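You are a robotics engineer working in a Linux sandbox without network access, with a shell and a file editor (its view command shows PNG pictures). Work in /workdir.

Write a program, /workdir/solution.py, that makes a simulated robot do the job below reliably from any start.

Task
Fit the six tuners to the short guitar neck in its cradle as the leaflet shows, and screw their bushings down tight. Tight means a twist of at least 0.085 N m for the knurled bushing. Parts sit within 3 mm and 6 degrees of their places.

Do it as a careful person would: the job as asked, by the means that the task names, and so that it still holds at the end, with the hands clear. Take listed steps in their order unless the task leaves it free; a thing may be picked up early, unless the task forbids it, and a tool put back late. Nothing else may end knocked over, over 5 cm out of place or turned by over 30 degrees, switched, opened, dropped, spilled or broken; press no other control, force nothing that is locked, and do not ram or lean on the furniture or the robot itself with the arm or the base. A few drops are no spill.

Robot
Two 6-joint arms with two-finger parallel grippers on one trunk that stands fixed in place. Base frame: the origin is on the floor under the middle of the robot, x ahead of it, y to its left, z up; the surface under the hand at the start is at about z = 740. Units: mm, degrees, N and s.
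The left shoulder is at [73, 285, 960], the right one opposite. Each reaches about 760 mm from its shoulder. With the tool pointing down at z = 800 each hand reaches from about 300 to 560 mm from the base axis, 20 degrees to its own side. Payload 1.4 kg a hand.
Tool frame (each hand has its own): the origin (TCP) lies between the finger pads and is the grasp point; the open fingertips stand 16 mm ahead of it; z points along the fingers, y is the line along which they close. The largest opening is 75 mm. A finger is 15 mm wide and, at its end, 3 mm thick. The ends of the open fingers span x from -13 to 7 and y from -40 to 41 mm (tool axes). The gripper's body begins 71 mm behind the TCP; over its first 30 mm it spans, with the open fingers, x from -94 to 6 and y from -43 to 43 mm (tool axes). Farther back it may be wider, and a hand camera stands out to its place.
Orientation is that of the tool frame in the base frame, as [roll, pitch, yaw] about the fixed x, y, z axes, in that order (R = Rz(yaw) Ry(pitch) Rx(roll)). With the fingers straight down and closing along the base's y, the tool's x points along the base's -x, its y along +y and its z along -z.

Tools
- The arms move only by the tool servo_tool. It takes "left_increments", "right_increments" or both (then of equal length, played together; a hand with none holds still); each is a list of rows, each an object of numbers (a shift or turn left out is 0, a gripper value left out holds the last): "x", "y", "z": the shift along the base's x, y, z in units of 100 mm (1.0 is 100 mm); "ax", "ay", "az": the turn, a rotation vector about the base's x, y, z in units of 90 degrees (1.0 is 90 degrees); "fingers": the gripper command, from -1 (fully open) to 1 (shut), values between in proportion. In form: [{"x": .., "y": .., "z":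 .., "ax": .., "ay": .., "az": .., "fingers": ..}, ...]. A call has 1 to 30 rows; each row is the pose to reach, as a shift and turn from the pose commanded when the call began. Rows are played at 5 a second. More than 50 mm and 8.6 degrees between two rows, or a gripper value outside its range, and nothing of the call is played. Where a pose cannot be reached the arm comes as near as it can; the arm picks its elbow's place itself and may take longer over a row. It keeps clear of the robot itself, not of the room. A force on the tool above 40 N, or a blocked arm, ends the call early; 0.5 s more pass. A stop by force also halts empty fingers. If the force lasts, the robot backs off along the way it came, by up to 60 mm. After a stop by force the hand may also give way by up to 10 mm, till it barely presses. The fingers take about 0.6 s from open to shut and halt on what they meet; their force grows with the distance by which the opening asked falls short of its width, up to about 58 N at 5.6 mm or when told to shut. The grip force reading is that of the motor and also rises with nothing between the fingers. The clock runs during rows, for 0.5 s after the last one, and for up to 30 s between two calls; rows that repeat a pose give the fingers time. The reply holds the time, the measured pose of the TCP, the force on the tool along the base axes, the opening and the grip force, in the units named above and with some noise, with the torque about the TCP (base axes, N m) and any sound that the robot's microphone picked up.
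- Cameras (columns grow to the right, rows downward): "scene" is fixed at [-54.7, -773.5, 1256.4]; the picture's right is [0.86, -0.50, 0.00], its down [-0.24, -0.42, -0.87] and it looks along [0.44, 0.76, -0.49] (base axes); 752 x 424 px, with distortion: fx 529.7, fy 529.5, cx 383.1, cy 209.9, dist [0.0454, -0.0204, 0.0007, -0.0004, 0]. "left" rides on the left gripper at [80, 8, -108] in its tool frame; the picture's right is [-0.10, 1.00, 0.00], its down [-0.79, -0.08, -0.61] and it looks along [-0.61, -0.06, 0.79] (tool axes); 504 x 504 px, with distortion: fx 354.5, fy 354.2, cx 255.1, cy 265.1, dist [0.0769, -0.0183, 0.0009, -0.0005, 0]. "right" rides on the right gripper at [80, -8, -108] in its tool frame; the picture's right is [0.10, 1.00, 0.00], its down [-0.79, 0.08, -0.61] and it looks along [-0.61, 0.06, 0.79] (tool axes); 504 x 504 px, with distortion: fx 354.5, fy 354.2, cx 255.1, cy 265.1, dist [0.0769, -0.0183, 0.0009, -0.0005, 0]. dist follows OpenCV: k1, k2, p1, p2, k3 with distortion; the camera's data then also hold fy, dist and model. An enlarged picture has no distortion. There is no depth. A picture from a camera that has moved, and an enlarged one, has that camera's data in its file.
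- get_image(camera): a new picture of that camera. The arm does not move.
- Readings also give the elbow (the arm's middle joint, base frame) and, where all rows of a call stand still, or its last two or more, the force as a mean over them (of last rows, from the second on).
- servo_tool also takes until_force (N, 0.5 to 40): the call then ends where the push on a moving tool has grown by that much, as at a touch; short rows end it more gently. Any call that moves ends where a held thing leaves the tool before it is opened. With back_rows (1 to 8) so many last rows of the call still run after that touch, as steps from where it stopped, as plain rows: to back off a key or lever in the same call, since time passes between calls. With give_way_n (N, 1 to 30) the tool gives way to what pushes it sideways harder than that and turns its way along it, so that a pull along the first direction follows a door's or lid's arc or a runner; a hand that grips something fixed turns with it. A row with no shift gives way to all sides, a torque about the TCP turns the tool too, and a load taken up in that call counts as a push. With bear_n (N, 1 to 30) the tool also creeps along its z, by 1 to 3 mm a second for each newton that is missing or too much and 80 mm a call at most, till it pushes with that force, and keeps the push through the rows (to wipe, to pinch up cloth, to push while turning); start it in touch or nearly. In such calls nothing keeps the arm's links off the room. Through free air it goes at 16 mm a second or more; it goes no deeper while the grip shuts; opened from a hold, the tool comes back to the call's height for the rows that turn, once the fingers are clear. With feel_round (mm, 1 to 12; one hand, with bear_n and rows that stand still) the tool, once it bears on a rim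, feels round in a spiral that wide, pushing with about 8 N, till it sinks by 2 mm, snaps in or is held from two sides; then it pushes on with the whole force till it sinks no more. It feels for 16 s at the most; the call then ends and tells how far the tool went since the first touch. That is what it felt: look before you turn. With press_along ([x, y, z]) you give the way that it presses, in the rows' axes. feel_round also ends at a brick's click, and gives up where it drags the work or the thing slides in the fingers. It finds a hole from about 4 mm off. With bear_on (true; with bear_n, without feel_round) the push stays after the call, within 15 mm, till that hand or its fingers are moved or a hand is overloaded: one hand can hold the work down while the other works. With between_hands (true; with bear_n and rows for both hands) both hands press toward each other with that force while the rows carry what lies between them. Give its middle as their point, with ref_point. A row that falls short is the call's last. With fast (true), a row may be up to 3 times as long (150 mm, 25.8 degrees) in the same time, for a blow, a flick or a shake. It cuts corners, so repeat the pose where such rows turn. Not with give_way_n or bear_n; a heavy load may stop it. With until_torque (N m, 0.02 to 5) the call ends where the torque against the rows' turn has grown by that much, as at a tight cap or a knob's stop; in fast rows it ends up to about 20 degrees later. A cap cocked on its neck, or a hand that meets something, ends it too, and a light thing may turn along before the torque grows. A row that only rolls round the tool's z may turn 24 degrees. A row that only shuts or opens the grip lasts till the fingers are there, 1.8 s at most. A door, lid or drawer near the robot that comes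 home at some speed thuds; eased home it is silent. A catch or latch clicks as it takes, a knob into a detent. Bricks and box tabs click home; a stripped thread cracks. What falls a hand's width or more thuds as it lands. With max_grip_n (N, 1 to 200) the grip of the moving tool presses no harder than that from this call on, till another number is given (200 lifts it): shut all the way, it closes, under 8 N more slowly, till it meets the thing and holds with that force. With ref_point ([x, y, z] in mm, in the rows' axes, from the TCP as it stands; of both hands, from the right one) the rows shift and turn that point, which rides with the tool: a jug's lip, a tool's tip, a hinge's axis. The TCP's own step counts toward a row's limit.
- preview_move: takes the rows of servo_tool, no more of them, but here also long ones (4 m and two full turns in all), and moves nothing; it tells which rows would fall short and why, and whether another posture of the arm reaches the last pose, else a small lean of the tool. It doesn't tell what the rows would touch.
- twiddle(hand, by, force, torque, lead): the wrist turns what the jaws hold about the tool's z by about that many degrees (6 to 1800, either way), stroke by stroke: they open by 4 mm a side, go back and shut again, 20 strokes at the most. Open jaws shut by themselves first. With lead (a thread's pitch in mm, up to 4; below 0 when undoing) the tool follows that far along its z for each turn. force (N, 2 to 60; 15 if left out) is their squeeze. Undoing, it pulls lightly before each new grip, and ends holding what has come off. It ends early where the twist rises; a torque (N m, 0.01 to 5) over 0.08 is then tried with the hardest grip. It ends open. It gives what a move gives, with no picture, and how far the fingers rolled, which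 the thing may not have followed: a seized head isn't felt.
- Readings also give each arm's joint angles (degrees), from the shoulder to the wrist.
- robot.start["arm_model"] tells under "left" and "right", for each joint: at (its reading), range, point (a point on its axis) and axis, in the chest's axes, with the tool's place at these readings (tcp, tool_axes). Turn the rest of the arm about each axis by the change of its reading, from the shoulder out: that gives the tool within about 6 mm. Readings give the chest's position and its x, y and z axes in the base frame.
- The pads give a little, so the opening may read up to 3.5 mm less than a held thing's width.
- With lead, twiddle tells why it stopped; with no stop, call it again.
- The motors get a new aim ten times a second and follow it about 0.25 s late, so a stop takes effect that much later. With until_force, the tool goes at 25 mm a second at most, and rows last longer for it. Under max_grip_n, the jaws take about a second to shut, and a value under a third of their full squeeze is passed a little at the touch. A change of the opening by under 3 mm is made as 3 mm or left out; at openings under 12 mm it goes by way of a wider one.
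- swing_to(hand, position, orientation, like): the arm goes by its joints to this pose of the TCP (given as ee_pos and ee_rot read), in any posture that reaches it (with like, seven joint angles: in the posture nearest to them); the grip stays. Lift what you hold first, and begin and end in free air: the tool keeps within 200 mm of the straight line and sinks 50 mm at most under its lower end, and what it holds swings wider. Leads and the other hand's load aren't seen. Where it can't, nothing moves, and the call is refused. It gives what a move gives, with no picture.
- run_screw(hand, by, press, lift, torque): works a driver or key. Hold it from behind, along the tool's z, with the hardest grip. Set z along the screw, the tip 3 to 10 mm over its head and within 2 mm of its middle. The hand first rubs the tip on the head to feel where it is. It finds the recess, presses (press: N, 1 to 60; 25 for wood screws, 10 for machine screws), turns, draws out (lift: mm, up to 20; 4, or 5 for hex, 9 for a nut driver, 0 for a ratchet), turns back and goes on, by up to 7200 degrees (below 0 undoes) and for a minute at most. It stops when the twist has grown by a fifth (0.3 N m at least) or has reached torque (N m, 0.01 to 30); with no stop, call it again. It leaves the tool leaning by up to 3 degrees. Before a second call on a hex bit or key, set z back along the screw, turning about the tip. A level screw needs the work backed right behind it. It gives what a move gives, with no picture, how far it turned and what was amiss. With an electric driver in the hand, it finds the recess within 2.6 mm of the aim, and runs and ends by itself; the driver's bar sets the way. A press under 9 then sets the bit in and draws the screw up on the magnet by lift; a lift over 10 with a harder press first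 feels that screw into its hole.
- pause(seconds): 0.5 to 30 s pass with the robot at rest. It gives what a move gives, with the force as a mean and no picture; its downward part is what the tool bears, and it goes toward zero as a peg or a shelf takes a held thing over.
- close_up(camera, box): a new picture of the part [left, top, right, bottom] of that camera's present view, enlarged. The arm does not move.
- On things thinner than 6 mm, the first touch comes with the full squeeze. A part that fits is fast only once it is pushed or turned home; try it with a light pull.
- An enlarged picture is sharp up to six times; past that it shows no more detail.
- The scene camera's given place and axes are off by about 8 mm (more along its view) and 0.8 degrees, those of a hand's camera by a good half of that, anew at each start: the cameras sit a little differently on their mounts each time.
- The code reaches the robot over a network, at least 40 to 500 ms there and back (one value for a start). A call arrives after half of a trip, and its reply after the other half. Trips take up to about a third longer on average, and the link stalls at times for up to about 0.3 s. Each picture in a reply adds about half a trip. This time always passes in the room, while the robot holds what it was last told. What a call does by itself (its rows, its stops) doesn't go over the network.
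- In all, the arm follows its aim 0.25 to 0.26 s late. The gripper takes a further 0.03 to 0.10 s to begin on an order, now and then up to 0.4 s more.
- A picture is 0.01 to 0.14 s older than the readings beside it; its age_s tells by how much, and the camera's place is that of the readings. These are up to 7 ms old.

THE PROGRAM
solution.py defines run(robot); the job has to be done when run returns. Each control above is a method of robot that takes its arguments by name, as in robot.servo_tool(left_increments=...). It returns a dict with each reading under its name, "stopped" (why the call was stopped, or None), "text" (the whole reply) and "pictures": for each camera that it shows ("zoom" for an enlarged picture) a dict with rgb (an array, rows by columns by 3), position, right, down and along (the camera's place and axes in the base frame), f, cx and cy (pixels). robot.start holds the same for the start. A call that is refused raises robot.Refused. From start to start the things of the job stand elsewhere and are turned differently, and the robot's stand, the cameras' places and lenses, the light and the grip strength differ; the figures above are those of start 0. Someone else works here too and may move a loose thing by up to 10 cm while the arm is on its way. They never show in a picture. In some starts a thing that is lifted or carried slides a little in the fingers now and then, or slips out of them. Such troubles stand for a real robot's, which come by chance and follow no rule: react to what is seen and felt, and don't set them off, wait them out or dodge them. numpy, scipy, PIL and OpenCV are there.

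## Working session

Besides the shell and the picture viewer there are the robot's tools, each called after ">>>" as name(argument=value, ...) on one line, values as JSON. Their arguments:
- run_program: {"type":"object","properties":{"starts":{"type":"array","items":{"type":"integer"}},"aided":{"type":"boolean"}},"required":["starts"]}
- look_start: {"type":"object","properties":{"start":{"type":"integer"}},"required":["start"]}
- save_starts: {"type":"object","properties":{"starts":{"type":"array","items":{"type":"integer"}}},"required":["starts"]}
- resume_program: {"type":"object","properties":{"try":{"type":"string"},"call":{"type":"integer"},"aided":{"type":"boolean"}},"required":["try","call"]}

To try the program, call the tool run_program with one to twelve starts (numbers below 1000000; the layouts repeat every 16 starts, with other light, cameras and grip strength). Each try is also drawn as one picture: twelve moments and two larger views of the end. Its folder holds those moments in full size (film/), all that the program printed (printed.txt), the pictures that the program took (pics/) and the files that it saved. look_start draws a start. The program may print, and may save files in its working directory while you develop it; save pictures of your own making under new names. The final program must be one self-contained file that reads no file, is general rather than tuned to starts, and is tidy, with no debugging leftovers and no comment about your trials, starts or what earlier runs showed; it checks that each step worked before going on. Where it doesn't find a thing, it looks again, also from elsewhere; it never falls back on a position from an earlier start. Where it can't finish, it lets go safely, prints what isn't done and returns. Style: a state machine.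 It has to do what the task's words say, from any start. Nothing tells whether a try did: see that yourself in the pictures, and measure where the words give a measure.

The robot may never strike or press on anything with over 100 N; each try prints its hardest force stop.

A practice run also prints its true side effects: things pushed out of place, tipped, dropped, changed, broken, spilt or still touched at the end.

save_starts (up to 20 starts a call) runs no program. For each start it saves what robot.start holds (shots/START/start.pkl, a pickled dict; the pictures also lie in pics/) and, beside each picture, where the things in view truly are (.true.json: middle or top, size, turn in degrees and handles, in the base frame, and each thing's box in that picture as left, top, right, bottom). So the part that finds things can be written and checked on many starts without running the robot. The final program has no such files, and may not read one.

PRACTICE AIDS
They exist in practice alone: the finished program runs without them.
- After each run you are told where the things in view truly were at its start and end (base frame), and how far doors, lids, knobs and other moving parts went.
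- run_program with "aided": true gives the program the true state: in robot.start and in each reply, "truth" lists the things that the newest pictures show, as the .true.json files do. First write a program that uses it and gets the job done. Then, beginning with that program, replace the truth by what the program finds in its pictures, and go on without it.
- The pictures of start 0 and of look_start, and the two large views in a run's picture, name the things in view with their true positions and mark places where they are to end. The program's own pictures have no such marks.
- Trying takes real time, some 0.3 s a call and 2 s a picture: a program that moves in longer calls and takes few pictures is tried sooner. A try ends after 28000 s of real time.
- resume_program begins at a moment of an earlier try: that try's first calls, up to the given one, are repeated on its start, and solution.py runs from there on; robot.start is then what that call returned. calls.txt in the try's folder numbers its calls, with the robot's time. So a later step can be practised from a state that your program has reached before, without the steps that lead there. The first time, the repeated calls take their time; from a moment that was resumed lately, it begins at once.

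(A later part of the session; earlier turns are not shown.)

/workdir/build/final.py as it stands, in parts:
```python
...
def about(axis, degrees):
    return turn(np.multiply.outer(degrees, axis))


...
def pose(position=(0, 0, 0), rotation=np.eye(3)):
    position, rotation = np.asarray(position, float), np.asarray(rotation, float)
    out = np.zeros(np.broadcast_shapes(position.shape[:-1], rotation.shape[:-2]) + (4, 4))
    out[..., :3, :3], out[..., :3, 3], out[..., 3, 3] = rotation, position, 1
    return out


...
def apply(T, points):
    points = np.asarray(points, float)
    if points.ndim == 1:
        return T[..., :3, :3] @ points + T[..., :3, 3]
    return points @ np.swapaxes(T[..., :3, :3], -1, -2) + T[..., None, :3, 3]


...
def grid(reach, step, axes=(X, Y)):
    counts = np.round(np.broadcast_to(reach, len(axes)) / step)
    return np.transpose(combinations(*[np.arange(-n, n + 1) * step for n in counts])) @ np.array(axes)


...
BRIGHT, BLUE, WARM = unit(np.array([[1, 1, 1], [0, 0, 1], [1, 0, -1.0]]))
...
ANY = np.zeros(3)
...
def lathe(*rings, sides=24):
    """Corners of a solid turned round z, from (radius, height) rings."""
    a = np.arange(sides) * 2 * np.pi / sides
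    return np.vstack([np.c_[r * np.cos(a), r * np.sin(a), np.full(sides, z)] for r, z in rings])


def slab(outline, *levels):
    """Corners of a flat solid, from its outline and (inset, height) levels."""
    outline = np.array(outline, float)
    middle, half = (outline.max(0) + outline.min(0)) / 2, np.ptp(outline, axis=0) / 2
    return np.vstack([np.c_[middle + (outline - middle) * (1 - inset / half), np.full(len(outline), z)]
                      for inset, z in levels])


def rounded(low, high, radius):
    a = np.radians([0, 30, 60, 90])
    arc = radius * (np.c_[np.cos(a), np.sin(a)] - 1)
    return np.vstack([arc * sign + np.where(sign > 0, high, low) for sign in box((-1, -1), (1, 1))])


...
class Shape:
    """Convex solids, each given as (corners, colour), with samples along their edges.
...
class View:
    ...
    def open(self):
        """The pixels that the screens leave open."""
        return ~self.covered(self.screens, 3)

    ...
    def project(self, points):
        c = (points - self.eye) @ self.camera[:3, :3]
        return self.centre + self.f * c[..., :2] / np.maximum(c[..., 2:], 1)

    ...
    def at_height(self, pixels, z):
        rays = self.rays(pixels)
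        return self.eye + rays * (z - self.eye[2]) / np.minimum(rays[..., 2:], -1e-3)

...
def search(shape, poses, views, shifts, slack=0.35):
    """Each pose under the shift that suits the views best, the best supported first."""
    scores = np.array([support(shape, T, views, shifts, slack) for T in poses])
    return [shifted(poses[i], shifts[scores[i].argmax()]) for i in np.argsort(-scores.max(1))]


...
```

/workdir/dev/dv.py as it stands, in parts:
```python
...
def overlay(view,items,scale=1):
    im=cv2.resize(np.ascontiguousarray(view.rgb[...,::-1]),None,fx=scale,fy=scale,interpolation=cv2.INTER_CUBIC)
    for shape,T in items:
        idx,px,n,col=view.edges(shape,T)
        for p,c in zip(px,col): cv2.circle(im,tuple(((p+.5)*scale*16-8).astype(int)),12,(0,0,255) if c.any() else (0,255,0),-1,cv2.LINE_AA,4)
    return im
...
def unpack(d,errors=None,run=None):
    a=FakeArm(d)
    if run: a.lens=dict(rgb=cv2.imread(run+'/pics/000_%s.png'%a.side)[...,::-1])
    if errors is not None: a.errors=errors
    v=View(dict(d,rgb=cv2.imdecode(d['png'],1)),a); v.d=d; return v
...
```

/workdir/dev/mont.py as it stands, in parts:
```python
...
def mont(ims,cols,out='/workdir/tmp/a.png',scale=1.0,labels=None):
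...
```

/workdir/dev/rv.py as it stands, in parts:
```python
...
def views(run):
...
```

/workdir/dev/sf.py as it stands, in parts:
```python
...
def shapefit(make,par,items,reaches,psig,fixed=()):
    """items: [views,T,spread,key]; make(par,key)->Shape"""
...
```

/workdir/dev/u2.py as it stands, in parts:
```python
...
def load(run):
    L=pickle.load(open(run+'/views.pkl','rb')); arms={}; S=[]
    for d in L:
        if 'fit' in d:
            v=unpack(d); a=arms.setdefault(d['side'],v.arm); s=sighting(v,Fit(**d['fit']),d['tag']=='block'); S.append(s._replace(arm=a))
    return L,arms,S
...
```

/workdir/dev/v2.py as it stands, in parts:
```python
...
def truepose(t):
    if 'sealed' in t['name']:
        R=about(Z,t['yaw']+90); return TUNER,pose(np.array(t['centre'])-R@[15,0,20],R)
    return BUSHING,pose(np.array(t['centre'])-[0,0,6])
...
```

```bash
cd /workdir; cat src/6_finding.py; cat solution.py; cat dev/dv.py dev/v2.py dev/sf.py dev/build.py
```

```text
# ---------------------------------------------------------------- finding things

CELL = 4
CHART = np.stack(np.meshgrid(np.arange(100, 900, CELL), np.arange(-700, 700, CELL), indexing="ij"), -1)


def warmth(view):
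    """How much warmer than grey each pixel is, with the camera's own colour cast taken out."""
    tint = [np.log((rgb[..., 0] + 8.0) / (rgb[..., 2] + 8.0)) for rgb in (view.rgb, view.arm.lens["rgb"])]
    return tint[0] - np.percentile(tint[1], 40)


def blue(view):
    return warmth(view) < -0.22


def wooden(view):
    return warmth(view) > 0.25


def chart(views, z, feature):
    """A level plane from above: 1 where the views show the feature, -1 where they don't, 0 where unseen."""
    total, count = np.zeros((2, *CHART.shape[:2]), np.float32)
    for view in views:
        pixels = view.project(np.dstack([CHART, np.full(CHART.shape[:2], z)])).astype(np.float32)
        seen, found = [cv2.remap(np.float32(layer), pixels, None, cv2.INTER_LINEAR)
                       for layer in (view.open, view.open & feature(view))]
        total, count = total + 2 * found - seen, count + seen
    return total / np.maximum(count, 1)


def match(views, z, patches):
    """The level pose at which patches, given as (feature, weight, low corner, high corner), suit the views best."""
    reach = int(max(length(box(low, high)).max() for _, _, low, high in patches) / CELL) + 1
    charts = {feature: chart(views, z, feature) for feature, *_ in patches}
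    best = (-np.inf, None)
    for yaw in range(0, 360, 3):
        score = 0
        for feature, plane in charts.items():
            kernel = np.zeros((2 * reach + 1, 2 * reach + 1), np.float32)
            for _, weight, low, high in [patch for patch in patches if patch[0] is feature]:
                corners = box(low, high)[[0, 1, 3, 2]] @ about(Z, yaw)[:2, :2].T / CELL + reach
                cv2.fillConvexPoly(kernel, np.int32(16 * corners[:, ::-1]), weight, shift=4)
            score = score + cv2.filter2D(plane, -1, kernel, borderType=cv2.BORDER_CONSTANT)
        if score.max() > best[0]:
            best = score.max(), pose([*CHART.reshape(-1, 2)[score.argmax()], z], about(Z, yaw))
    return best[1]


CRADLE_PATCHES = [(blue, -1, (-56, -76), (56, 76)), (blue, 2, (-41, -62), (41, 62)),
                  (wooden, -0.2, (-40, -125), (40, -75)), (wooden, 0.5, (-40, 70), (40, 125))]


def spin(T, degrees):
    return [T @ pose(rotation=about(Z, yaw)) for yaw in degrees]


def find_cradle(view, spread):
    rough = match([view], BLOCK_TOP - 4, CRADLE_PATCHES)
    rough = search(CRADLE, spin(raised(rough, 4), range(-6, 7, 2)), [view], grid(12, 1.5), 1.5)[0]
    return fit(CRADLE, rough, [view], spread, (6, 4, 3, 2, 1.5, 1, 1, 0.5, 0.5))
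import sys
sys.path.insert(0,'/workdir/dev')
from dv import *
def run(robot):
    robot=Spy(robot); log=[]
    try: go(robot,log)
    finally: pickle.dump(log,open('views.pkl','wb'))
def go(robot,log):
    arms=L,R=[Arm(s,robot) for s in ('left','right')]; known={}
    def look(a,tag,p=None,size=None):
        v=a.look(p,size); log.append(pack(v,tag=tag,truth=robot.truth,point=p,force=a.force,torque=a.torque,aim=a.aim,t=robot.last['clock']))
        for t in robot.truth: known[(t['name'],tuple(np.round(np.array(t['centre'])/4)))]=t
        return v
    trunk=Thing(TRUNK,np.eye(4))
    def unknown(x): return [trunk,Thing(Shape([(box((100,-800,0),(950,800,800)),None),(box((x,-800,0),(950,800,1010)),None)]),np.eye(4))]
    relief=Relief(unknown(560))
    for a in arms: a.take_charge()
    park=lambda a:pose(ARM_BASE[a.side]*[0,1.65,0]+[230,0,990],hand(45*np.sign(ARM_BASE[a.side][1])))
    R.travel(park(R),relief)
    L.travel(pose([320,30,980],hand(-15,8)),relief,hold=2)
    v=look(L,'first'); f=find_cradle(v,(15,15,15,6,6,6)); print('cradle',f.pose[:3,3],turn_of(f.pose[:3,:3]),f.support,robot.stamp())
    cradle=Thing(CRADLE,pose([*f.pose[:2,3],BLOCK_TOP],about(Z,bearing(f.pose[:3,0]))))
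    relief=Relief(unknown(cradle.position[0]+220))
    S=[]
    for a in arms:
        mine=[]
        for n,T in enumerate(calibration_tour(a,cradle.position,relief,12)):
            w={1:45,2:16}.get(n,75)
            a.travel(T,relief,w,hold=3)
            if n==0:
                v=look(a,'block'); f=find_cradle(v,(15,15,15,6,6,6))
            else:
                v=look(a,'block',cradle.position,190)
                f=fit(CRADLE,search(CRADLE,[cradle.pose],[v],grid(21,1.5),1.5)[0],[v],(10,10,10,4,4,4),(4,3,2,1,1,.5,.5))
            log[-1]['fit']=f._asdict()
            if f.support>.4: mine.append(sighting(v,f,True))
            e=gap(cradle.pose,f.pose); sup=f.support
            if n<3:
                v=look(a,'fingers',apply(a.tool(),[0,0,0]),max(a.width+40,70)); v.screens=[]; G=gripper(a.width)
                f=fit(G,search(G,[v.tool],[v],grid(9,.75,v.camera[:3,:2].T),.75)[0],[v],(6,6,6,1,1,1),(3,2,1,1,.5,.5)); log[-1]['fit']=f._asdict()
                print('  fingers',gap(v.tool,f.pose),f.support)
                mine.append(sighting(v,f,False))
            m=calibrate(S+mine if a is R else mine,cradle)
            print(' ',n,a.q.round(),'pred err',e,'sup %.2f'%sup,'misfit max %.1f'%m.max(),robot.stamp())
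        S+=mine; print(a.side,'errors',a.errors,'cradle',cradle.position,bearing(cradle.pose[:3,0]),'lag',a.lag); print(m)
        if a is L: L.travel(park(L),relief)
    log.append(dict(tag='calib',errors={a.side:a.errors for a in arms},cradle=cradle.pose))
    tc=[t for t in known.values() if 'cradle' in t['name']][0]; off=cradle.position-np.add(tc['centre'],[0,-225,0]); off[2]=0
    active=[R]; cost=[]
    def goto(p,d):
        opts=[(a.vantage(p,d,relief),a) for a in arms]; (c,T),a=min(opts,key=lambda o:o[0][0]+1.5*(o[1] is not active[0]))
        if c==np.inf: print('no view',p); return
        if a is not active[0]: active[0].travel(park(active[0]),relief); active[0]=a
        a.travel(T,relief,hold=2); print('view',p,a.side,a.q.round(),'cost %.1f'%c,robot.stamp()); return a
    def zooms(a,v):
        for t in list(known.values()):
            p=np.add(t['centre'],off)
            if ('sealed' in t['name'] or 'knurled' in t['name']) and v.shows(p+grid(12,12)).all() and length(p-v.eye)<420:
                key=(t['name'],tuple(t['centre'])); count[key]=count.get(key,0)+1
                if count[key]<=(4 if t['tilt'] else 2): look(a,'part',p,90); log[-1]['target']=t
    count={}
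    for dx,dy in [(60,-190),(170,-60),(170,100),(170,280)]:
        a=goto(np.r_[cradle.position[:2]+[dx,dy],TABLE],400)
        if a: v=look(a,'over'); zooms(a,v)
    a=goto(apply(cradle.pose,[0,490,0]),230)
    if a: v=look(a,'saddle'); look(a,'saddle',apply(cradle.pose,[0,490,0]),130)
    lf=[t for t in known.values() if 'tuner leaflet' in t['name']]
    y=cradle.position[1]
    base=[trunk,Thing(Shape([(box((100,-800,0),(950,800,795)),None),(box((cradle.position[0]+230,-800,0),(950,y-515,1010)),None)]),np.eye(4))]
    if lf:
        Rz=about(Z,lf[0]['yaw']+90); relief=Relief(base+[Thing(LEAFLET,pose(np.r_[lf[0]['centre'][:2],TABLE]+off-Rz@[97,0,0],Rz))])
    else: print('NO LEAFLET')
    for dx,dy in [(-110,200),(-110,0),(60,0),(210,0),(210,-140),(340,-200),(230,-310),(40,-330),(-110,-300),(-110,-150)]:
        a=goto(np.r_[cradle.position[:2]+[dx,dy],TABLE],320)
        if a: v=look(a,'wide'); zooms(a,v)
    print('frame offset',off,len(count),'parts',list(count.values()),robot.stamp())
"""dev helpers around the built program"""
import sys,time,pickle,os,cv2,numpy as np
sys.path[:0]=['/workdir/build','/workdir/dev']
import final as F
from final import *
np.set_printoptions(precision=2,suppress=True,linewidth=200)
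class Spy:
    """wraps the robot: counts calls, keeps the truth, prints stops"""
    def __init__(s,robot): s.r=robot; s.start=robot.start; s.Refused=robot.Refused; s.n=0; s.truth=robot.start.get('truth',[]); s.known={}; s.last=robot.start; s.t0=time.time(); s.npic=0
    def __getattr__(s,name):
        def f(**kw):
            r=getattr(s.r,name)(**kw); s.n+=1
            if 'clock' in r: s.last=r
            if r['pictures']: s.truth=r.get('truth',[]); s.npic+=1
            head=r['text'].split('clock')[0].strip()
            if 'clock' in r and (r['stopped'] or head): print('   [%d] %s stopped=%s | %s'%(s.n,name,r['stopped'],head[:250]))
            for l in r['text'].split('\n'):
                if 'sound' in l or ('out of reach' in l and l not in head): print('   [%d]'%s.n,l[:250])
            return r
        return f
    def stamp(s): return '[%d t=%.0f real=%.0f pics=%d]'%(s.n,s.last['clock'],time.time()-s.t0,s.npic)
def overlay(view,items,scale=1):
    im=cv2.resize(np.ascontiguousarray(view.rgb[...,::-1]),None,fx=scale,fy=scale,interpolation=cv2.INTER_CUBIC)
    for shape,T in items:
        idx,px,n,col=view.edges(shape,T)
        for p,c in zip(px,col): cv2.circle(im,tuple(((p+.5)*scale*16-8).astype(int)),12,(0,0,255) if c.any() else (0,255,0),-1,cv2.LINE_AA,4)
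    return im
def pack(v,**kw):
    return dict(png=cv2.imencode('.png',v.rgb)[1],f=v.f,cx=v.centre[0],cy=v.centre[1],side=v.arm.side,q=v.q,slack=v.slack,width=v.width,errors=v.arm.errors.copy(),mount=v.arm.given_mount,**kw)
class FakeArm(ArmModel):
    def __init__(s,d): s.side=d['side']; s.errors=d['errors']; s.given_mount=d['mount']; s.q=d['q']; s.slack=d['slack']; s.width=d['width']
def unpack(d,errors=None,run=None):
    a=FakeArm(d)
    if run: a.lens=dict(rgb=cv2.imread(run+'/pics/000_%s.png'%a.side)[...,::-1])
    if errors is not None: a.errors=errors
    v=View(dict(d,rgb=cv2.imdecode(d['png'],1)),a); v.d=d; return v
from mont import mont
from u2 import *
from scipy.optimize import least_squares
def truepose(t):
    if 'sealed' in t['name']:
        R=about(Z,t['yaw']+90); return TUNER,pose(np.array(t['centre'])-R@[15,0,20],R)
    return BUSHING,pose(np.array(t['centre'])-[0,0,6])
def parts(run):
    L,arms,S=load(run)
    cal=[d for d in L if d['tag']=='calib'][0]
    tc=[t for d in L for t in d.get('truth',[]) if 'cradle' in t['name']][0]
    C=pose(np.r_[np.add(tc['centre'][:2],[0,-225]),BLOCK_TOP]); W=cal['cradle']@inv(C)
    out=[];ims=[]
    for d in L:
        if d['tag']=='part' and not d['target']['tilt']:
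            v=unpack(d); sh,T=truepose(d['target']); T0=W@T
            T1=search(sh,[T0],[v],grid(12,.7,v.camera[:3,:2].T),.7)[0]
            f=fit(sh,T1,[v],(5,5,5,.3,.3,2),(2,1,1,.5,.5))
            if f.support>.4: out.append((d,inv(v.camera)@f.pose,T,sh is TUNER))
            ims.append(overlay(v,[(sh,f.pose)])); print(d['side'],d['target']['name'][:6],d['target']['centre'],'%.2f'%f.support,v.at_height(v.project(apply(f.pose,[0,0,10])),T[2,3]+10)-apply(T0,[0,0,10]),gap(T0,f.pose))
    mont(ims,6,scale=.5)
    return L,arms,S,C,out
if __name__=='__main__':
    pickle.dump(parts(sys.argv[1])[3:],open(sys.argv[1]+'/parts.pkl','wb'))
from dv import *
from scipy.spatial import cKDTree
def shapefit(make,par,items,reaches,psig,fixed=()):
    """items: [views,T,spread,key]; make(par,key)->Shape"""
    names=[k for k in par if k not in fixed]; par=dict(par); priors=[i[1] for i in items]
    for reach in reaches:
        keys=set(i[3] for i in items); S0={k:make(par,k) for k in keys}
        Sp={n:{k:make({**par,n:par[n]+.05},k) for k in keys} for n in names}
        H=np.eye(len(names))/psig**2; g=np.zeros(len(names)); allm=[]; keep=[]
        for (vs,T,spread,key),prior in zip(items,priors):
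            Js=[];ms=[];ws=[]
            for v in vs:
                S=S0[key]; idx,px,nn,col=v.edges(S,T); sc=v.scale(T[:3,3])
                if not len(idx): continue
                off,st=v.seek(px,nn,col,max(reach*sc,1.2)); J=[]
                for n in names:
                    _,p2,n2,_=v.edges(Sp[n][key],T); d,j=cKDTree(np.c_[p2,n2*sc*2]).query(np.c_[px,nn*sc*2]); r=((p2[j]-px)*n2[j]).sum(1)/sc/.05; J.append(np.where(np.abs(r)<2,r,0))
                for e in np.eye(6): J.append(((v.project(apply(nudged(T,.01*e),S.point[idx]))-px)*nn).sum(1)/.01/sc)
                Js.append(np.array(J).T); ms.append(off/sc); ws.append(np.clip(st/.8,0,1)**2*S.weight[idx]*np.where(col.any(1),1,.4)/(1+(off/sc/reach*3)**2)/reach**2)
            J,m,w=np.vstack(Js),np.concatenate(ms),np.concatenate(ws); allm.append(np.abs(m[w>np.median(w)*.1]))
            A=J.T*w@J; b=J.T*w@m; n=len(names); W=np.diag(1/np.array(spread,float)**2); A[n:,n:]+=W; b[n:]+=W@gap(T,prior)
            K=np.linalg.inv(A[n:,n:]); H+=A[:n,:n]-A[:n,n:]@K@A[n:,:n]; g+=b[:n]-A[:n,n:]@K@b[n:]; keep.append((K,A[n:,:n],b[n:]))
        d=np.linalg.solve(H,g)
        for it,(K,A,b) in zip(items,keep): it[1]=nudged(it[1],K@(b-A@d))
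        for n,x in zip(names,d): par[n]+=x
    print('med %.3f'%np.median(np.concatenate(allm)),{k:round(float(v),2) for k,v in par.items()},'sd',np.sqrt(np.diag(inv(H))).round(2),flush=True)
    return par
import glob
def build():
    text=''.join(open(f).read().rstrip('\n')+'\n\n\n' for f in sorted(glob.glob('/workdir/src/*.py'))).rstrip('\n')+'\n'
    open('/workdir/build/final.py','w').write(text); return text
if __name__=='__main__': print(len(build().split('\n')),'lines')
```

```bash
cd /workdir; cat dev/u2.py dev/mont.py dev/layouts.py; python3 - <<'E'
import sys; sys.path.insert(0,'dev')
from dv import *
L=pickle.load(open('runs/035_start0/views.pkl','rb'))
from collections import Counter
print(Counter(d['tag'] for d in L))
seen={}
for d in L:
    for t in d.get('truth',[]): seen[(t['name'],tuple(t['centre']))]=t
for t in seen.values(): print({k:v for k,v in t.items() if k!='box'})
E
```

```text
from dv import *
def load(run):
    L=pickle.load(open(run+'/views.pkl','rb')); arms={}; S=[]
    for d in L:
        if 'fit' in d:
            v=unpack(d); a=arms.setdefault(d['side'],v.arm); s=sighting(v,Fit(**d['fit']),d['tag']=='block'); S.append(s._replace(arm=a))
    return L,arms,S
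if __name__=='__main__':
  L,arms,S=load(sys.argv[1])
  for a in arms.values(): a.errors=np.zeros(21)
  c=Thing(CRADLE,pose([330,-130,BLOCK_TOP]))
  for k in range(3):
    t=time.time(); m=calibrate(S,c); print(time.time()-t,c.position,bearing(c.pose[:3,0]),m)
  for a in arms.values(): print(a.errors)
  for s in S:
    T=s.arm.tool_at(s.q,s.slack); print(s.arm.side,s.of_cradle,gap(c.pose if s.of_cradle else T,T@s.arm.mount()@s.seen),np.sqrt(np.diag(inv(s.weight.T@s.weight))))
  st=pickle.load(open('../shots/0/start.pkl','rb'))
  for side,a in arms.items():
    b=ArmModel(side,st); print(gap(forward(side,b.q),a.tool_at(b.q)))
  pickle.dump(({k:a.errors for k,a in arms.items()},c.pose),open('../tmp/cal0.pkl','wb'))
import sys,cv2,numpy as np,os
def mont(ims,cols,out='/workdir/tmp/a.png',scale=1.0,labels=None):
    ims=[cv2.imread(i) if isinstance(i,str) else i for i in ims]
    H=max(i.shape[0] for i in ims); W=max(i.shape[1] for i in ims)
    o=[]
    for k,i in enumerate(ims):
        if i.ndim==2: i=cv2.cvtColor(i,cv2.COLOR_GRAY2BGR)
        c=np.zeros((H,W,3),np.uint8); c[:i.shape[0],:i.shape[1]]=i
        if scale!=1: c=cv2.resize(c,None,fx=scale,fy=scale,interpolation=cv2.INTER_AREA if scale<1 else cv2.INTER_CUBIC)
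        if labels: cv2.putText(c,str(labels[k]),(3,14),0,0.45,(0,0,255),1,cv2.LINE_AA)
        o.append(c)
    while len(o)%cols: o.append(np.zeros_like(o[0]))
    cv2.imwrite(out,np.vstack([np.hstack(o[i:i+cols]) for i in range(0,len(o),cols)]))
if __name__=='__main__':
    fs=sys.argv[3:]; mont(fs,int(sys.argv[1]),scale=float(sys.argv[2]),labels=[os.path.basename(f)[:-4] for f in fs])
import json,glob,numpy as np
def layout(n):
    out=[]
    for k in range(n,64,16):
      for f in sorted(glob.glob(f'/workdir/shots/{k}/pics/*.true.json')):
        for t in json.load(open(f))['things']:
            c=t.get('centre',t.get('middle',t.get('top')))
            if not any(o['name']==t['name'] and np.linalg.norm(np.subtract(o['c'],c))<2 for o in out): out.append(dict(t,c=c))
    return out
if __name__=='__main__':
    for n in range(16):
        L=layout(n); f=lambda k:' '.join('(%d,%d,%d|%s%s)'%(*t['c'],int(t.get('yaw',0)),(',t%d'%t['tilt']) if t.get('tilt') else '') for t in L if k in t['name'])
        print(n,'C',f('cradle'),'N',f('guitar neck'),'B',f('tuner board'),'L',f('tuner leaflet'),'\n   T',f('sealed'),'\n   U',f('bushing'))
Counter({'block': 24, 'part': 22, 'wide': 10, 'fingers': 6, 'over': 4, 'saddle': 2, 'first': 1, 'calib': 1})
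{'name': 'short guitar neck', 'centre': [472.0, 124.0, 753.0], 'size': [596.0, 75.0, 26.0], 'yaw': -88.0, 'tilt': 0, 'foot_top_z': [740.0, 766.0]}
{'name': 'sealed tuner', 'centre': [332.0, -445.0, 760.0], 'size': [19.0, 48.0, 40.0], 'yaw': -9.0, 'tilt': 0, 'foot_top_z': [740.0, 780.0]}
{'name': 'sealed tuner', 'centre': [625.0, -275.0, 760.0], 'size': [19.0, 48.0, 40.0], 'yaw': -54.0, 'tilt': 0, 'foot_top_z': [740.0, 780.0]}
{'name': 'sealed tuner', 'centre': [337.0, -310.0, 769.0], 'size': [19.0, 48.0, 40.0], 'yaw': 180.0, 'tilt': 0, 'foot_top_z': [749.0, 789.0]}
{'name': 'sealed tuner', 'centre': [397.0, -320.0, 769.0], 'size': [19.0, 48.0, 40.0], 'yaw': -163.0, 'tilt': 0, 'foot_top_z': [749.0, 789.0]}
{'name': 'sealed tuner', 'centre': [207.0, -170.0, 760.0], 'size': [19.0, 48.0, 40.0], 'yaw': -8.0, 'tilt': 0, 'foot_top_z': [740.0, 780.0]}
{'name': 'sealed tuner', 'centre': [526.0, -226.0, 760.0], 'size': [19.0, 48.0, 40.0], 'yaw': -2.0, 'tilt': 0, 'foot_top_z': [740.0, 780.0]}
{'name': 'knurled bushing', 'centre': [215.0, -1.0, 746.0], 'size': [14.0, 14.0, 12.0], 'yaw': -2.0, 'tilt': 0, 'foot_top_z': [740.0, 752.0]}
{'name': 'knurled bushing', 'centre': [347.0, -204.0, 746.0], 'size': [14.0, 14.0, 12.0], 'yaw': 155.0, 'tilt': 0, 'foot_top_z': [740.0, 752.0]}
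{'name': 'knurled bushing', 'centre': [331.0, -257.0, 755.0], 'size': [14.0, 14.0, 12.0], 'yaw': -41.0, 'tilt': 0, 'foot_top_z': [749.0, 761.0]}
{'name': 'knurled bushing', 'centre': [396.0, -188.0, 746.0], 'size': [14.0, 14.0, 12.0], 'yaw': -160.0, 'tilt': 0, 'foot_top_z': [740.0, 752.0]}
{'name': 'knurled bushing', 'centre': [525.0, -289.0, 746.0], 'size': [14.0, 14.0, 12.0], 'yaw': -42.0, 'tilt': 0, 'foot_top_z': [740.0, 752.0]}
{'name': 'neck cradle', 'centre': [317.0, 120.0, 765.0], 'size': [590.0, 90.0, 50.0], 'yaw': -90.0, 'tilt': 0, 'foot_top_z': [740.0, 790.0]}
{'name': 'red patch lead', 'centre': [439.0, -567.0, 743.0], 'corners': [[427.0, -521.0, 742.0], [419.0, -627.0, 746.0], [459.0, -627.0, 746.0], [457.0, -521.0, 742.0]], 'top_z': 746.0}
{'name': 'tuner board', 'centre': [357.0, -285.0, 749.0], 'size': [120.0, 250.0, 18.0], 'yaw': -90.0, 'tilt': 0, 'foot_top_z': [740.0, 757.0]}
{'name': 'tuner leaflet', 'centre': [663.0, -21.0, 873.0], 'size': [420.0, 193.0, 265.0], 'yaw': -93.0, 'tilt': 0, 'foot_top_z': [740.0, 1005.0]}
{'name': 'knurled bushing', 'centre': [178.0, -236.0, 746.0], 'size': [14.0, 14.0, 12.0], 'yaw': 95.0, 'tilt': 0, 'foot_top_z': [740.0, 752.0]}
{'name': 'red plug', 'centre': [419.0, -650.0, 746.0], 'size': [12.0, 12.0, 48.0], 'yaw': 90.0, 'tilt': 90, 'foot_top_z': [740.0, 752.0]}
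{'name': 'blue patch lead', 'centre': [521.0, -566.0, 743.0], 'corners': [[507.0, -518.0, 742.0], [501.0, -627.0, 746.0], [541.0, -627.0, 746.0], [536.0, -517.0, 742.0]], 'top_z': 746.0}
{'name': 'carton', 'centre': [317.0, 610.0, 750.0], 'size': [88.0, 30.0, 21.0], 'yaw': 0.0, 'tilt': 0, 'foot_top_z': [740.0, 761.0]}
{'name': 'shipping box right front ear', 'centre': [268.0, 719.0, 741.0], 'handles': [[245.0, 724.0, 741.0]], 'moves': 'turns', 'axis': [0.0, 1.0, 0.0], 'pivot': [297.0, 719.0, 741.0], 'now': -0.0, 'shut_open': [90.0, 0.0]}
{'name': 'shipping box right side', 'centre': [365.0, 719.0, 741.0], 'moves': 'turns', 'axis': [-1.0, 0.0, 0.0], 'pivot': [365.0, 743.0, 741.0], 'now': 0.0, 'shut_open': [90.0, 0.0]}
{'name': 'carton', 'centre': [447.0, 610.0, 749.0], 'size': [58.0, 24.0, 18.0], 'yaw': 0.0, 'tilt': 0, 'foot_top_z': [740.0, 758.0]}
{'name': 'yellow patch lead', 'centre': [603.0, -566.0, 743.0], 'corners': [[587.0, -516.0, 742.0], [583.0, -627.0, 746.0], [623.0, -627.0, 746.0], [617.0, -518.0, 742.0]], 'top_z': 746.0}
{'name': 'blue plug', 'centre': [501.0, -650.0, 746.0], 'size': [12.0, 12.0, 48.0], 'yaw': 125.0, 'tilt': 90, 'foot_top_z': [740.0, 752.0]}
```

```bash
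cd /workdir; cat > dev/w1.py <<'E'
from v2 import *
def frame(L):
    cal=[d for d in L if d['tag']=='calib'][0]
    tc=[t for d in L for t in d.get('truth',[]) if 'cradle' in t['name']][0]
    return cal['cradle']@inv(pose(np.r_[np.add(tc['centre'][:2],[0,-225]),BLOCK_TOP]))
if __name__=='__main__':
  for run in sys.argv[1:]:
    L=pickle.load(open(run+'/views.pkl','rb')); W=frame(L); ims=[]
    print(run,gap(np.eye(4),W))
    for d in L:
        if d['tag']=='part' and not d['target']['tilt']:
            v=unpack(d); sh,T=truepose(d['target']); T0=W@T
            T1=search(sh,[T0],[v],grid(12,.7,v.camera[:3,:2].T),.7)[0]
            f=fit(sh,T1,[v],(5,5,5,.3,.3,2),(2,1,1,.5,.5))
            ims.append(overlay(v,[(sh,f.pose)])); print(d['side'][0],d['target']['name'][:6],d['target']['centre'],'q3 %d'%d['q'][2],'%.2f'%f.support,(v.at_height(v.project(apply(f.pose,[0,0,10])),T[2,3]+10)-apply(T0,[0,0,10]))[:2].round(1),gap(T0,f.pose)[[2,5]].round(1))
    mont(ims,6,scale=.5)
E
python3 dev/w1.py runs/035_start4 runs/035_start0
```

```text
runs/035_start4 [ 0.85 -0.24  0.    0.    0.    0.09]
r sealed [337.0, -210.0, 769.0] q3 98 0.76 [-0.6 -0.1] [-2.9 -0.1]
r sealed [377.0, -210.0, 769.0] q3 98 0.75 [-0.9 -0.2] [-2.9  0. ]
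r sealed [348.0, -293.0, 760.0] q3 98 0.73 [-1.6  0.1] [-2.3 -0.3]
r sealed [442.0, -146.0, 769.0] q3 98 0.81 [-1.3 -0.4] [-1.4  0.1]
r knurle [337.0, -149.0, 755.0] q3 98 0.26 [-0.5  3.6] [0.2 0. ]
r knurle [368.0, -110.0, 746.0] q3 98 0.24 [  3.3 -13.2] [-1.1 -0. ]
r knurle [368.0, -152.0, 755.0] q3 98 0.26 [-0.4  3.2] [0.4 0. ]
r sealed [377.0, -210.0, 769.0] q3 62 0.69 [ 0.7 -0.2] [-0.6  0.1]
r sealed [442.0, -146.0, 769.0] q3 62 0.76 [ 0.2 -0.7] [-1.5 -0.2]
r knurle [368.0, -110.0, 746.0] q3 62 0.43 [3.2 2.6] [0. 0.]
r knurle [532.0, -130.0, 746.0] q3 62 0.90 [-0.3 -1.1] [4.  0.2]
l knurle [241.0, 76.0, 746.0] q3 120 0.32 [-0.   4.1] [-0.1  0. ]
r sealed [337.0, -210.0, 769.0] q3 75 0.79 [ 2.7 -2.3] [-2.7  0.2]
r knurle [368.0, -152.0, 755.0] q3 75 0.80 [ 2.6 -2.9] [ 4.6 -0. ]
r knurle [532.0, -130.0, 746.0] q3 75 0.54 [ 1.7 -3.1] [2.2 0.1]
r knurle [603.0, -213.0, 746.0] q3 47 0.82 [ 0.7 -1.1] [1.5 0.1]
r sealed [348.0, -293.0, 760.0] q3 48 0.69 [ 2.6 -1.9] [ 0.1 -0.3]
r knurle [337.0, -149.0, 755.0] q3 112 0.69 [ 1.  -1.6] [ 1.9 -0.1]
r sealed [199.0, -193.0, 760.0] q3 140 0.74 [-0.7  0.8] [-4.5 -0.2]
runs/035_start0 [ 0.5   0.13  0.    0.    0.   -0.16]
r sealed [337.0, -310.0, 769.0] q3 91 0.73 [1.2 2.2] [-1.1  0.7]
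r sealed [397.0, -320.0, 769.0] q3 92 0.73 [1.4 2. ] [0.  0.8]
r sealed [207.0, -170.0, 760.0] q3 92 0.69 [1.6 1.7] [-2.1  0.1]
r sealed [526.0, -226.0, 760.0] q3 92 0.63 [0.6 2.3] [-0.1 -0.4]
r knurle [347.0, -204.0, 746.0] q3 92 0.34 [1.1 1. ] [ 1.5 -0. ]
r knurle [331.0, -257.0, 755.0] q3 92 0.58 [1.1 2.1] [ 0.5 -0. ]
r knurle [396.0, -188.0, 746.0] q3 92 0.30 [4.5 1.7] [-1.6 -0. ]
r knurle [525.0, -289.0, 746.0] q3 91 0.93 [0.8 2.1] [2.8 0.1]
r sealed [625.0, -275.0, 760.0] q3 89 0.63 [-0.2  2.5] [-0.9  0.2]
r sealed [397.0, -320.0, 769.0] q3 89 0.80 [1.1 1.5] [-0.6  0.8]
r sealed [526.0, -226.0, 760.0] q3 89 0.72 [0.2 1.9] [-0.7 -0.3]
r knurle [396.0, -188.0, 746.0] q3 89 0.32 [ 2.7 -1.6] [ 0.3 -0. ]
r knurle [525.0, -289.0, 746.0] q3 89 0.92 [0.4 1.9] [2.5 0.1]
l knurle [215.0, -1.0, 746.0] q3 141 0.54 [-2.9  3.9] [ 0.1 -0. ]
l sealed [207.0, -170.0, 760.0] q3 113 0.85 [1.4 1.7] [-2.3  0.3]
l knurle [215.0, -1.0, 746.0] q3 113 0.89 [0.9 0.5] [ 3.4 -0.1]
l knurle [347.0, -204.0, 746.0] q3 113 0.87 [0.9 1.3] [ 1. -0.]
r sealed [625.0, -275.0, 760.0] q3 81 0.66 [1.4 2.5] [0.4 0.5]
r sealed [337.0, -310.0, 769.0] q3 81 0.77 [2.4 1.1] [-1.8  0.1]
r sealed [332.0, -445.0, 760.0] q3 82 0.83 [2.1 0.3] [-1.9  0.1]
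r knurle [331.0, -257.0, 755.0] q3 98 0.68 [ 1.1 -3.2] [1.4 0.1]
r knurle [178.0, -236.0, 746.0] q3 129 0.68 [ 1.4 -1.4] [1.6 0. ]
```

View /workdir/tmp/a.png

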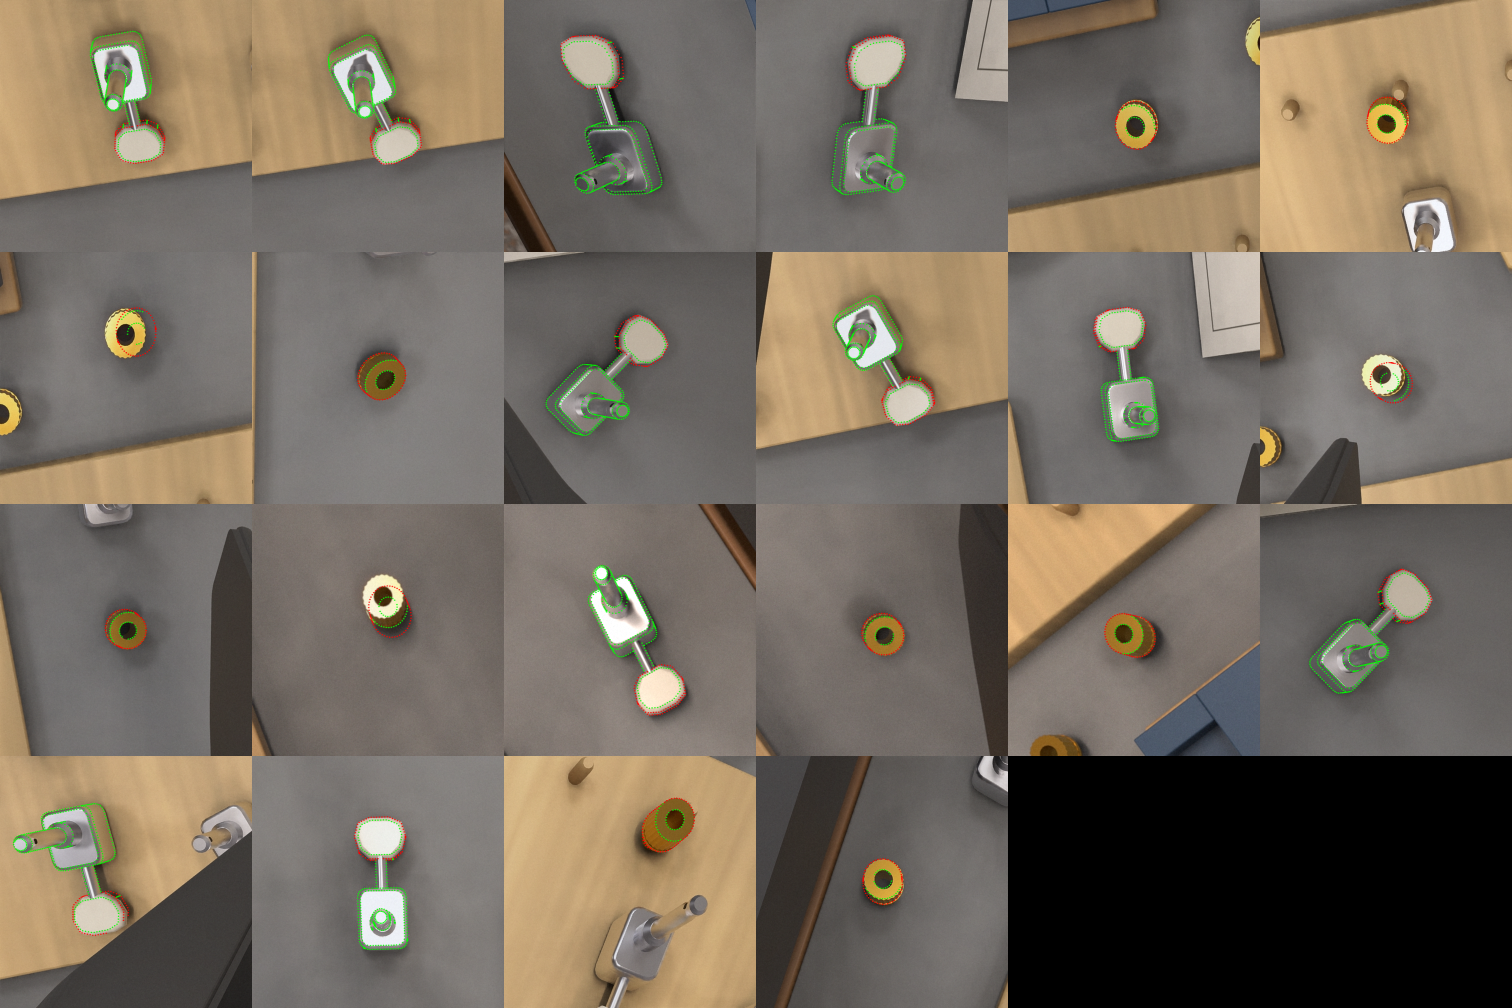

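```bash
cd /workdir
python3 dev/layouts.py | grep -v '^   '; python3 - <<'E'
import sys; sys.path.insert(0,'dev')
from dv import *
L=pickle.load(open('runs/035_start4/views.pkl','rb'))
ims=[cv2.imdecode(d['png'],1)[...,::-1].copy() for d in L if d['tag'] in('over','saddle') or d['tag']=='part' and d['target']['tilt']]
print([d['target'] for d in L if d['tag']=='part' and d['target']['tilt']][:1])
mont(ims,4,scale=.75)
E
```

```text
0 C (317,120,765|-90) N (472,124,753|-88) B (357,-285,749|-90) L (663,-21,873|-93) 
1 C (317,220,765|-90) N (478,216,753|-91) B (357,-185,749|-90) L  
2 C (417,270,765|-90) N (571,246,753|-90) B  L  
3 C (317,220,765|-90) N (459,227,753|-91) B (357,-185,749|-90) L  
4 C (317,220,765|-90) N (473,210,753|-95) B (357,-185,749|-90) L (706,94,873|-100) 
5 C (417,270,765|-90) N (569,258,753|-84) B  L  
6 C (417,320,765|-90) N (529,351,753|-89) B  L  
7 C (317,170,765|-90) N (472,176,753|-92) B (357,-235,749|-90) L  
8 C (367,270,765|-90) N (523,279,753|-96) B  L  
9 C (367,220,765|-90) N (491,256,753|-93) B (407,-185,749|-90) L  
10 C (317,270,765|-90) N (469,261,753|-90) B (357,-135,749|-90) L  
11 C (417,120,765|-90) N (573,121,753|-90) B (457,-285,749|-90) L  
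12 C (317,270,765|-90) N (468,258,753|-91) B (357,-135,749|-90) L  
13 C (417,170,765|-90) N (566,180,753|-97) B (457,-235,749|-90) L  
14 C (417,120,765|-90) N (602,124,753|-92) B (457,-285,749|-90) L  
15 C (367,170,765|-90) N (482,205,753|-90) B (407,-235,749|-90) L  
[{'name': 'sealed tuner', 'centre': [298.0, -286.0, 749.0], 'size': [19.0, 48.0, 40.0], 'yaw': 47.0, 'tilt': 90, 'foot_top_z': [739.0, 759.0]}]
```

View /workdir/tmp/a.png

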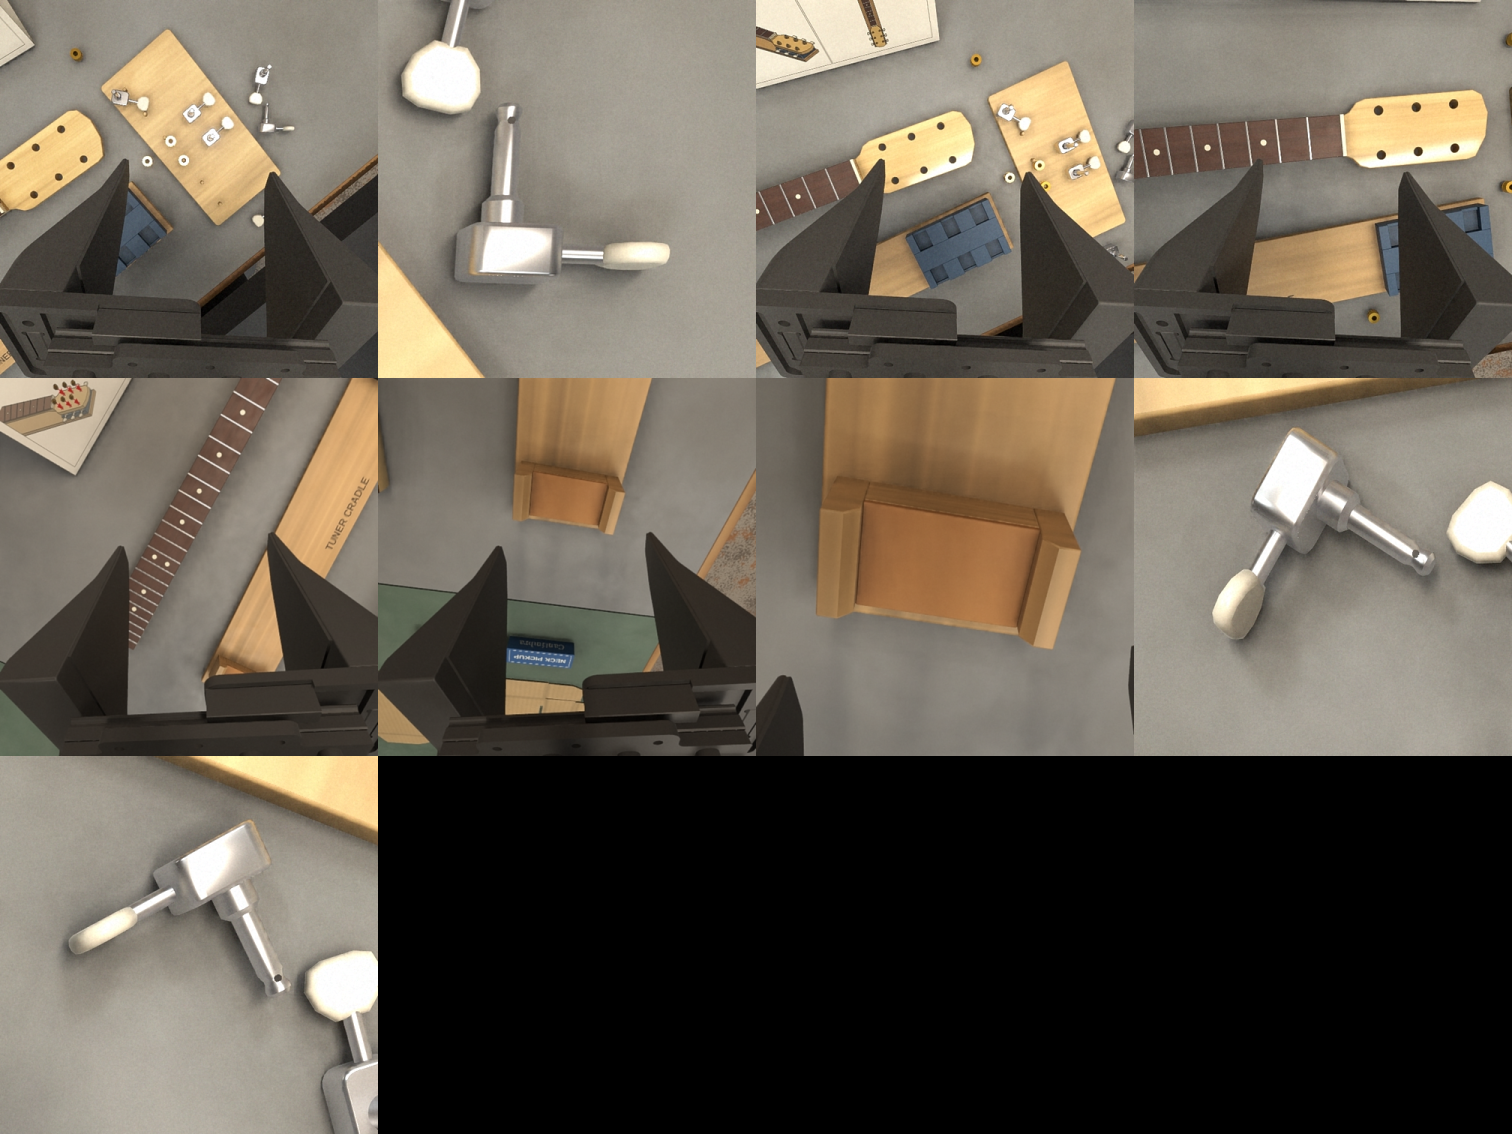

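```bash
cd /workdir; cat > dev/w2.py <<'E'
from w1 import *
from sf import shapefit
def tuner(p,k=None):
    g=type('g',(),p)
    return Shape([
    (slab(rounded((g.x0,-g.w),(g.x1,g.w),g.r),(g.ch,0),(0,g.ch),(0,g.h-g.ch),(g.ch,g.h)),ANY),
    (lathe((g.cr,g.h),(g.cr,g.c1),(g.pr,g.c2)),ANY),
    (lathe((g.pr,g.c2),(g.pr,g.top-1.2),(g.pt,g.top)),ANY),
    (lathe((g.sr,g.x1),(g.sr,25),sides=12)[:,[2,0,1]]+[0,0,g.bz],ANY),
    (slab([(x,s*y) for x,y in ((g.b0,g.y0),(g.b1,g.y1),(g.b2,g.y2),(g.b3,g.y3),(g.b4,g.y4)) for s in(-1,1)],(g.bi,g.bz-g.bt),(0,g.bz-g.bt+1.2),(0,g.bz+g.bt-1.2),(g.bi,g.bz+g.bt)),BLUE)])
TP=dict(x0=-9,x1=13,w=9,r=3,ch=1,h=11,cr=4.5,c1=17,c2=18.6,pr=3,pt=2,top=40,sr=2,bz=5.5,bt=3,bi=1.3,b0=24,b1=26.5,b2=32,b3=37,b4=39,y0=4.5,y1=8,y2=9.5,y3=8,y4=3.5)
def bush(p,k=None):
    g=type('g',(),p)
    return Shape([(lathe((g.r0,g.s),(g.r1,g.top)),ANY),(lathe((g.sr,0),(g.sr,g.s)),ANY)],marks=rim(g.top*Z,g.hr,1,ANY)+rim(0*Z,g.hr,-1,ANY),matte=False)
BP=dict(r0=7,r1=6.7,s=5,top=12,sr=3.8,hr=3.15)
if __name__=='__main__':
    ti=[];bi=[];B=bush(BP)
    for n in (0,4,5,7):
        L=pickle.load(open('runs/035_start%d/views.pkl'%n,'rb')); W=frame(L)
        for d in L:
            if d['tag']!='part': continue
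            t=d['target']; v=unpack(d); sh,T=truepose(t); T0=W@T; spread=(5,5,1,.3,.3,2)
            if sh is BUSHING: sh=B
            if t['tilt']==0: hyp=[T0]
            elif t['tilt']==180: hyp=[W@pose(np.add(t['centre'],[0,0,6]),about(X,180))]
            elif t['tilt']==90 and sh is TUNER: hyp=[W@pose(t['centre'],about(Z,y)@about(X,s))@pose([-15,0,-20]) for y in range(0,360,8) for s in(90,-90)]; spread=(5,5,1,2,2,4)
            else: continue
            f=fit(sh,search(sh,hyp,[v],grid(7,.7),.7)[0],[v],spread,(2,1,1,.5,.5))
            if t['tilt'] or f.support<.5: print(n,t['name'],t['tilt'],'%.2f'%f.support)
            if f.support>.5: (ti if sh is TUNER else bi).append([[v],f.pose,spread,0])
    print(len(ti),len(bi))
    p=shapefit(tuner,TP,ti,(1,.7,.5,.5,.4),.7,fixed=('b2',))
    q=shapefit(bush,BP,bi,(1,.7,.5,.5,.4),.7,fixed=('top',))
    mont([overlay(i[0][0],[(tuner(p),i[1])])[90:-90,90:-90] for i in ti[::4][:8]+[i for i in ti if i[2][3]==2][:2]]+[overlay(i[0][0],[(bush(q),i[1])],2)[342:-342,342:-342] for i in bi[::5][:5]],5,scale=.95)
E
time python3 dev/w2.py
```

```text
4 sealed tuner 90 0.46
4 sealed tuner 90 0.42
4 sealed tuner 90 0.52
7 knurled bushing 180 0.89
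7 knurled bushing 180 0.90
7 knurled bushing 180 0.87
40 44
med 0.092 {'x0': -8.81, 'x1': 12.76, 'w': 8.79, 'r': 3.54, 'ch': 0.88, 'h': 12.14, 'cr': 4.77, 'c1': 17.68, 'c2': 19.15, 'pr': 2.95, 'pt': 2.1, 'top': 40.26, 'sr': 2.14, 'bz': 6.62, 'bt': 2.24, 'bi': 0.87, 'b0': 23.97, 'b1': 27.11, 'b2': 32.0, 'b3': 37.2, 'b4': 38.74, 'y0': 4.04, 'y1': 7.51, 'y2': 9.4, 'y3': 8.02, 'y4': 3.92} sd [0.03 0.03 0.02 0.07 0.02 0.08 0.02 0.1  0.15 0.02 0.03 0.11 0.03 0.1  0.04 0.04 0.04 0.13 0.06 0.04 0.07 0.08 0.04 0.05 0.13]
med 0.048 {'r0': 7.14, 'r1': 6.83, 's': 5.1, 'top': 12.0, 'sr': 3.24, 'hr': 3.22} sd [0.02 0.02 0.1  0.08 0.02]
real	1m2.166s
user	1m0.745s
sys	0m2.437s
```

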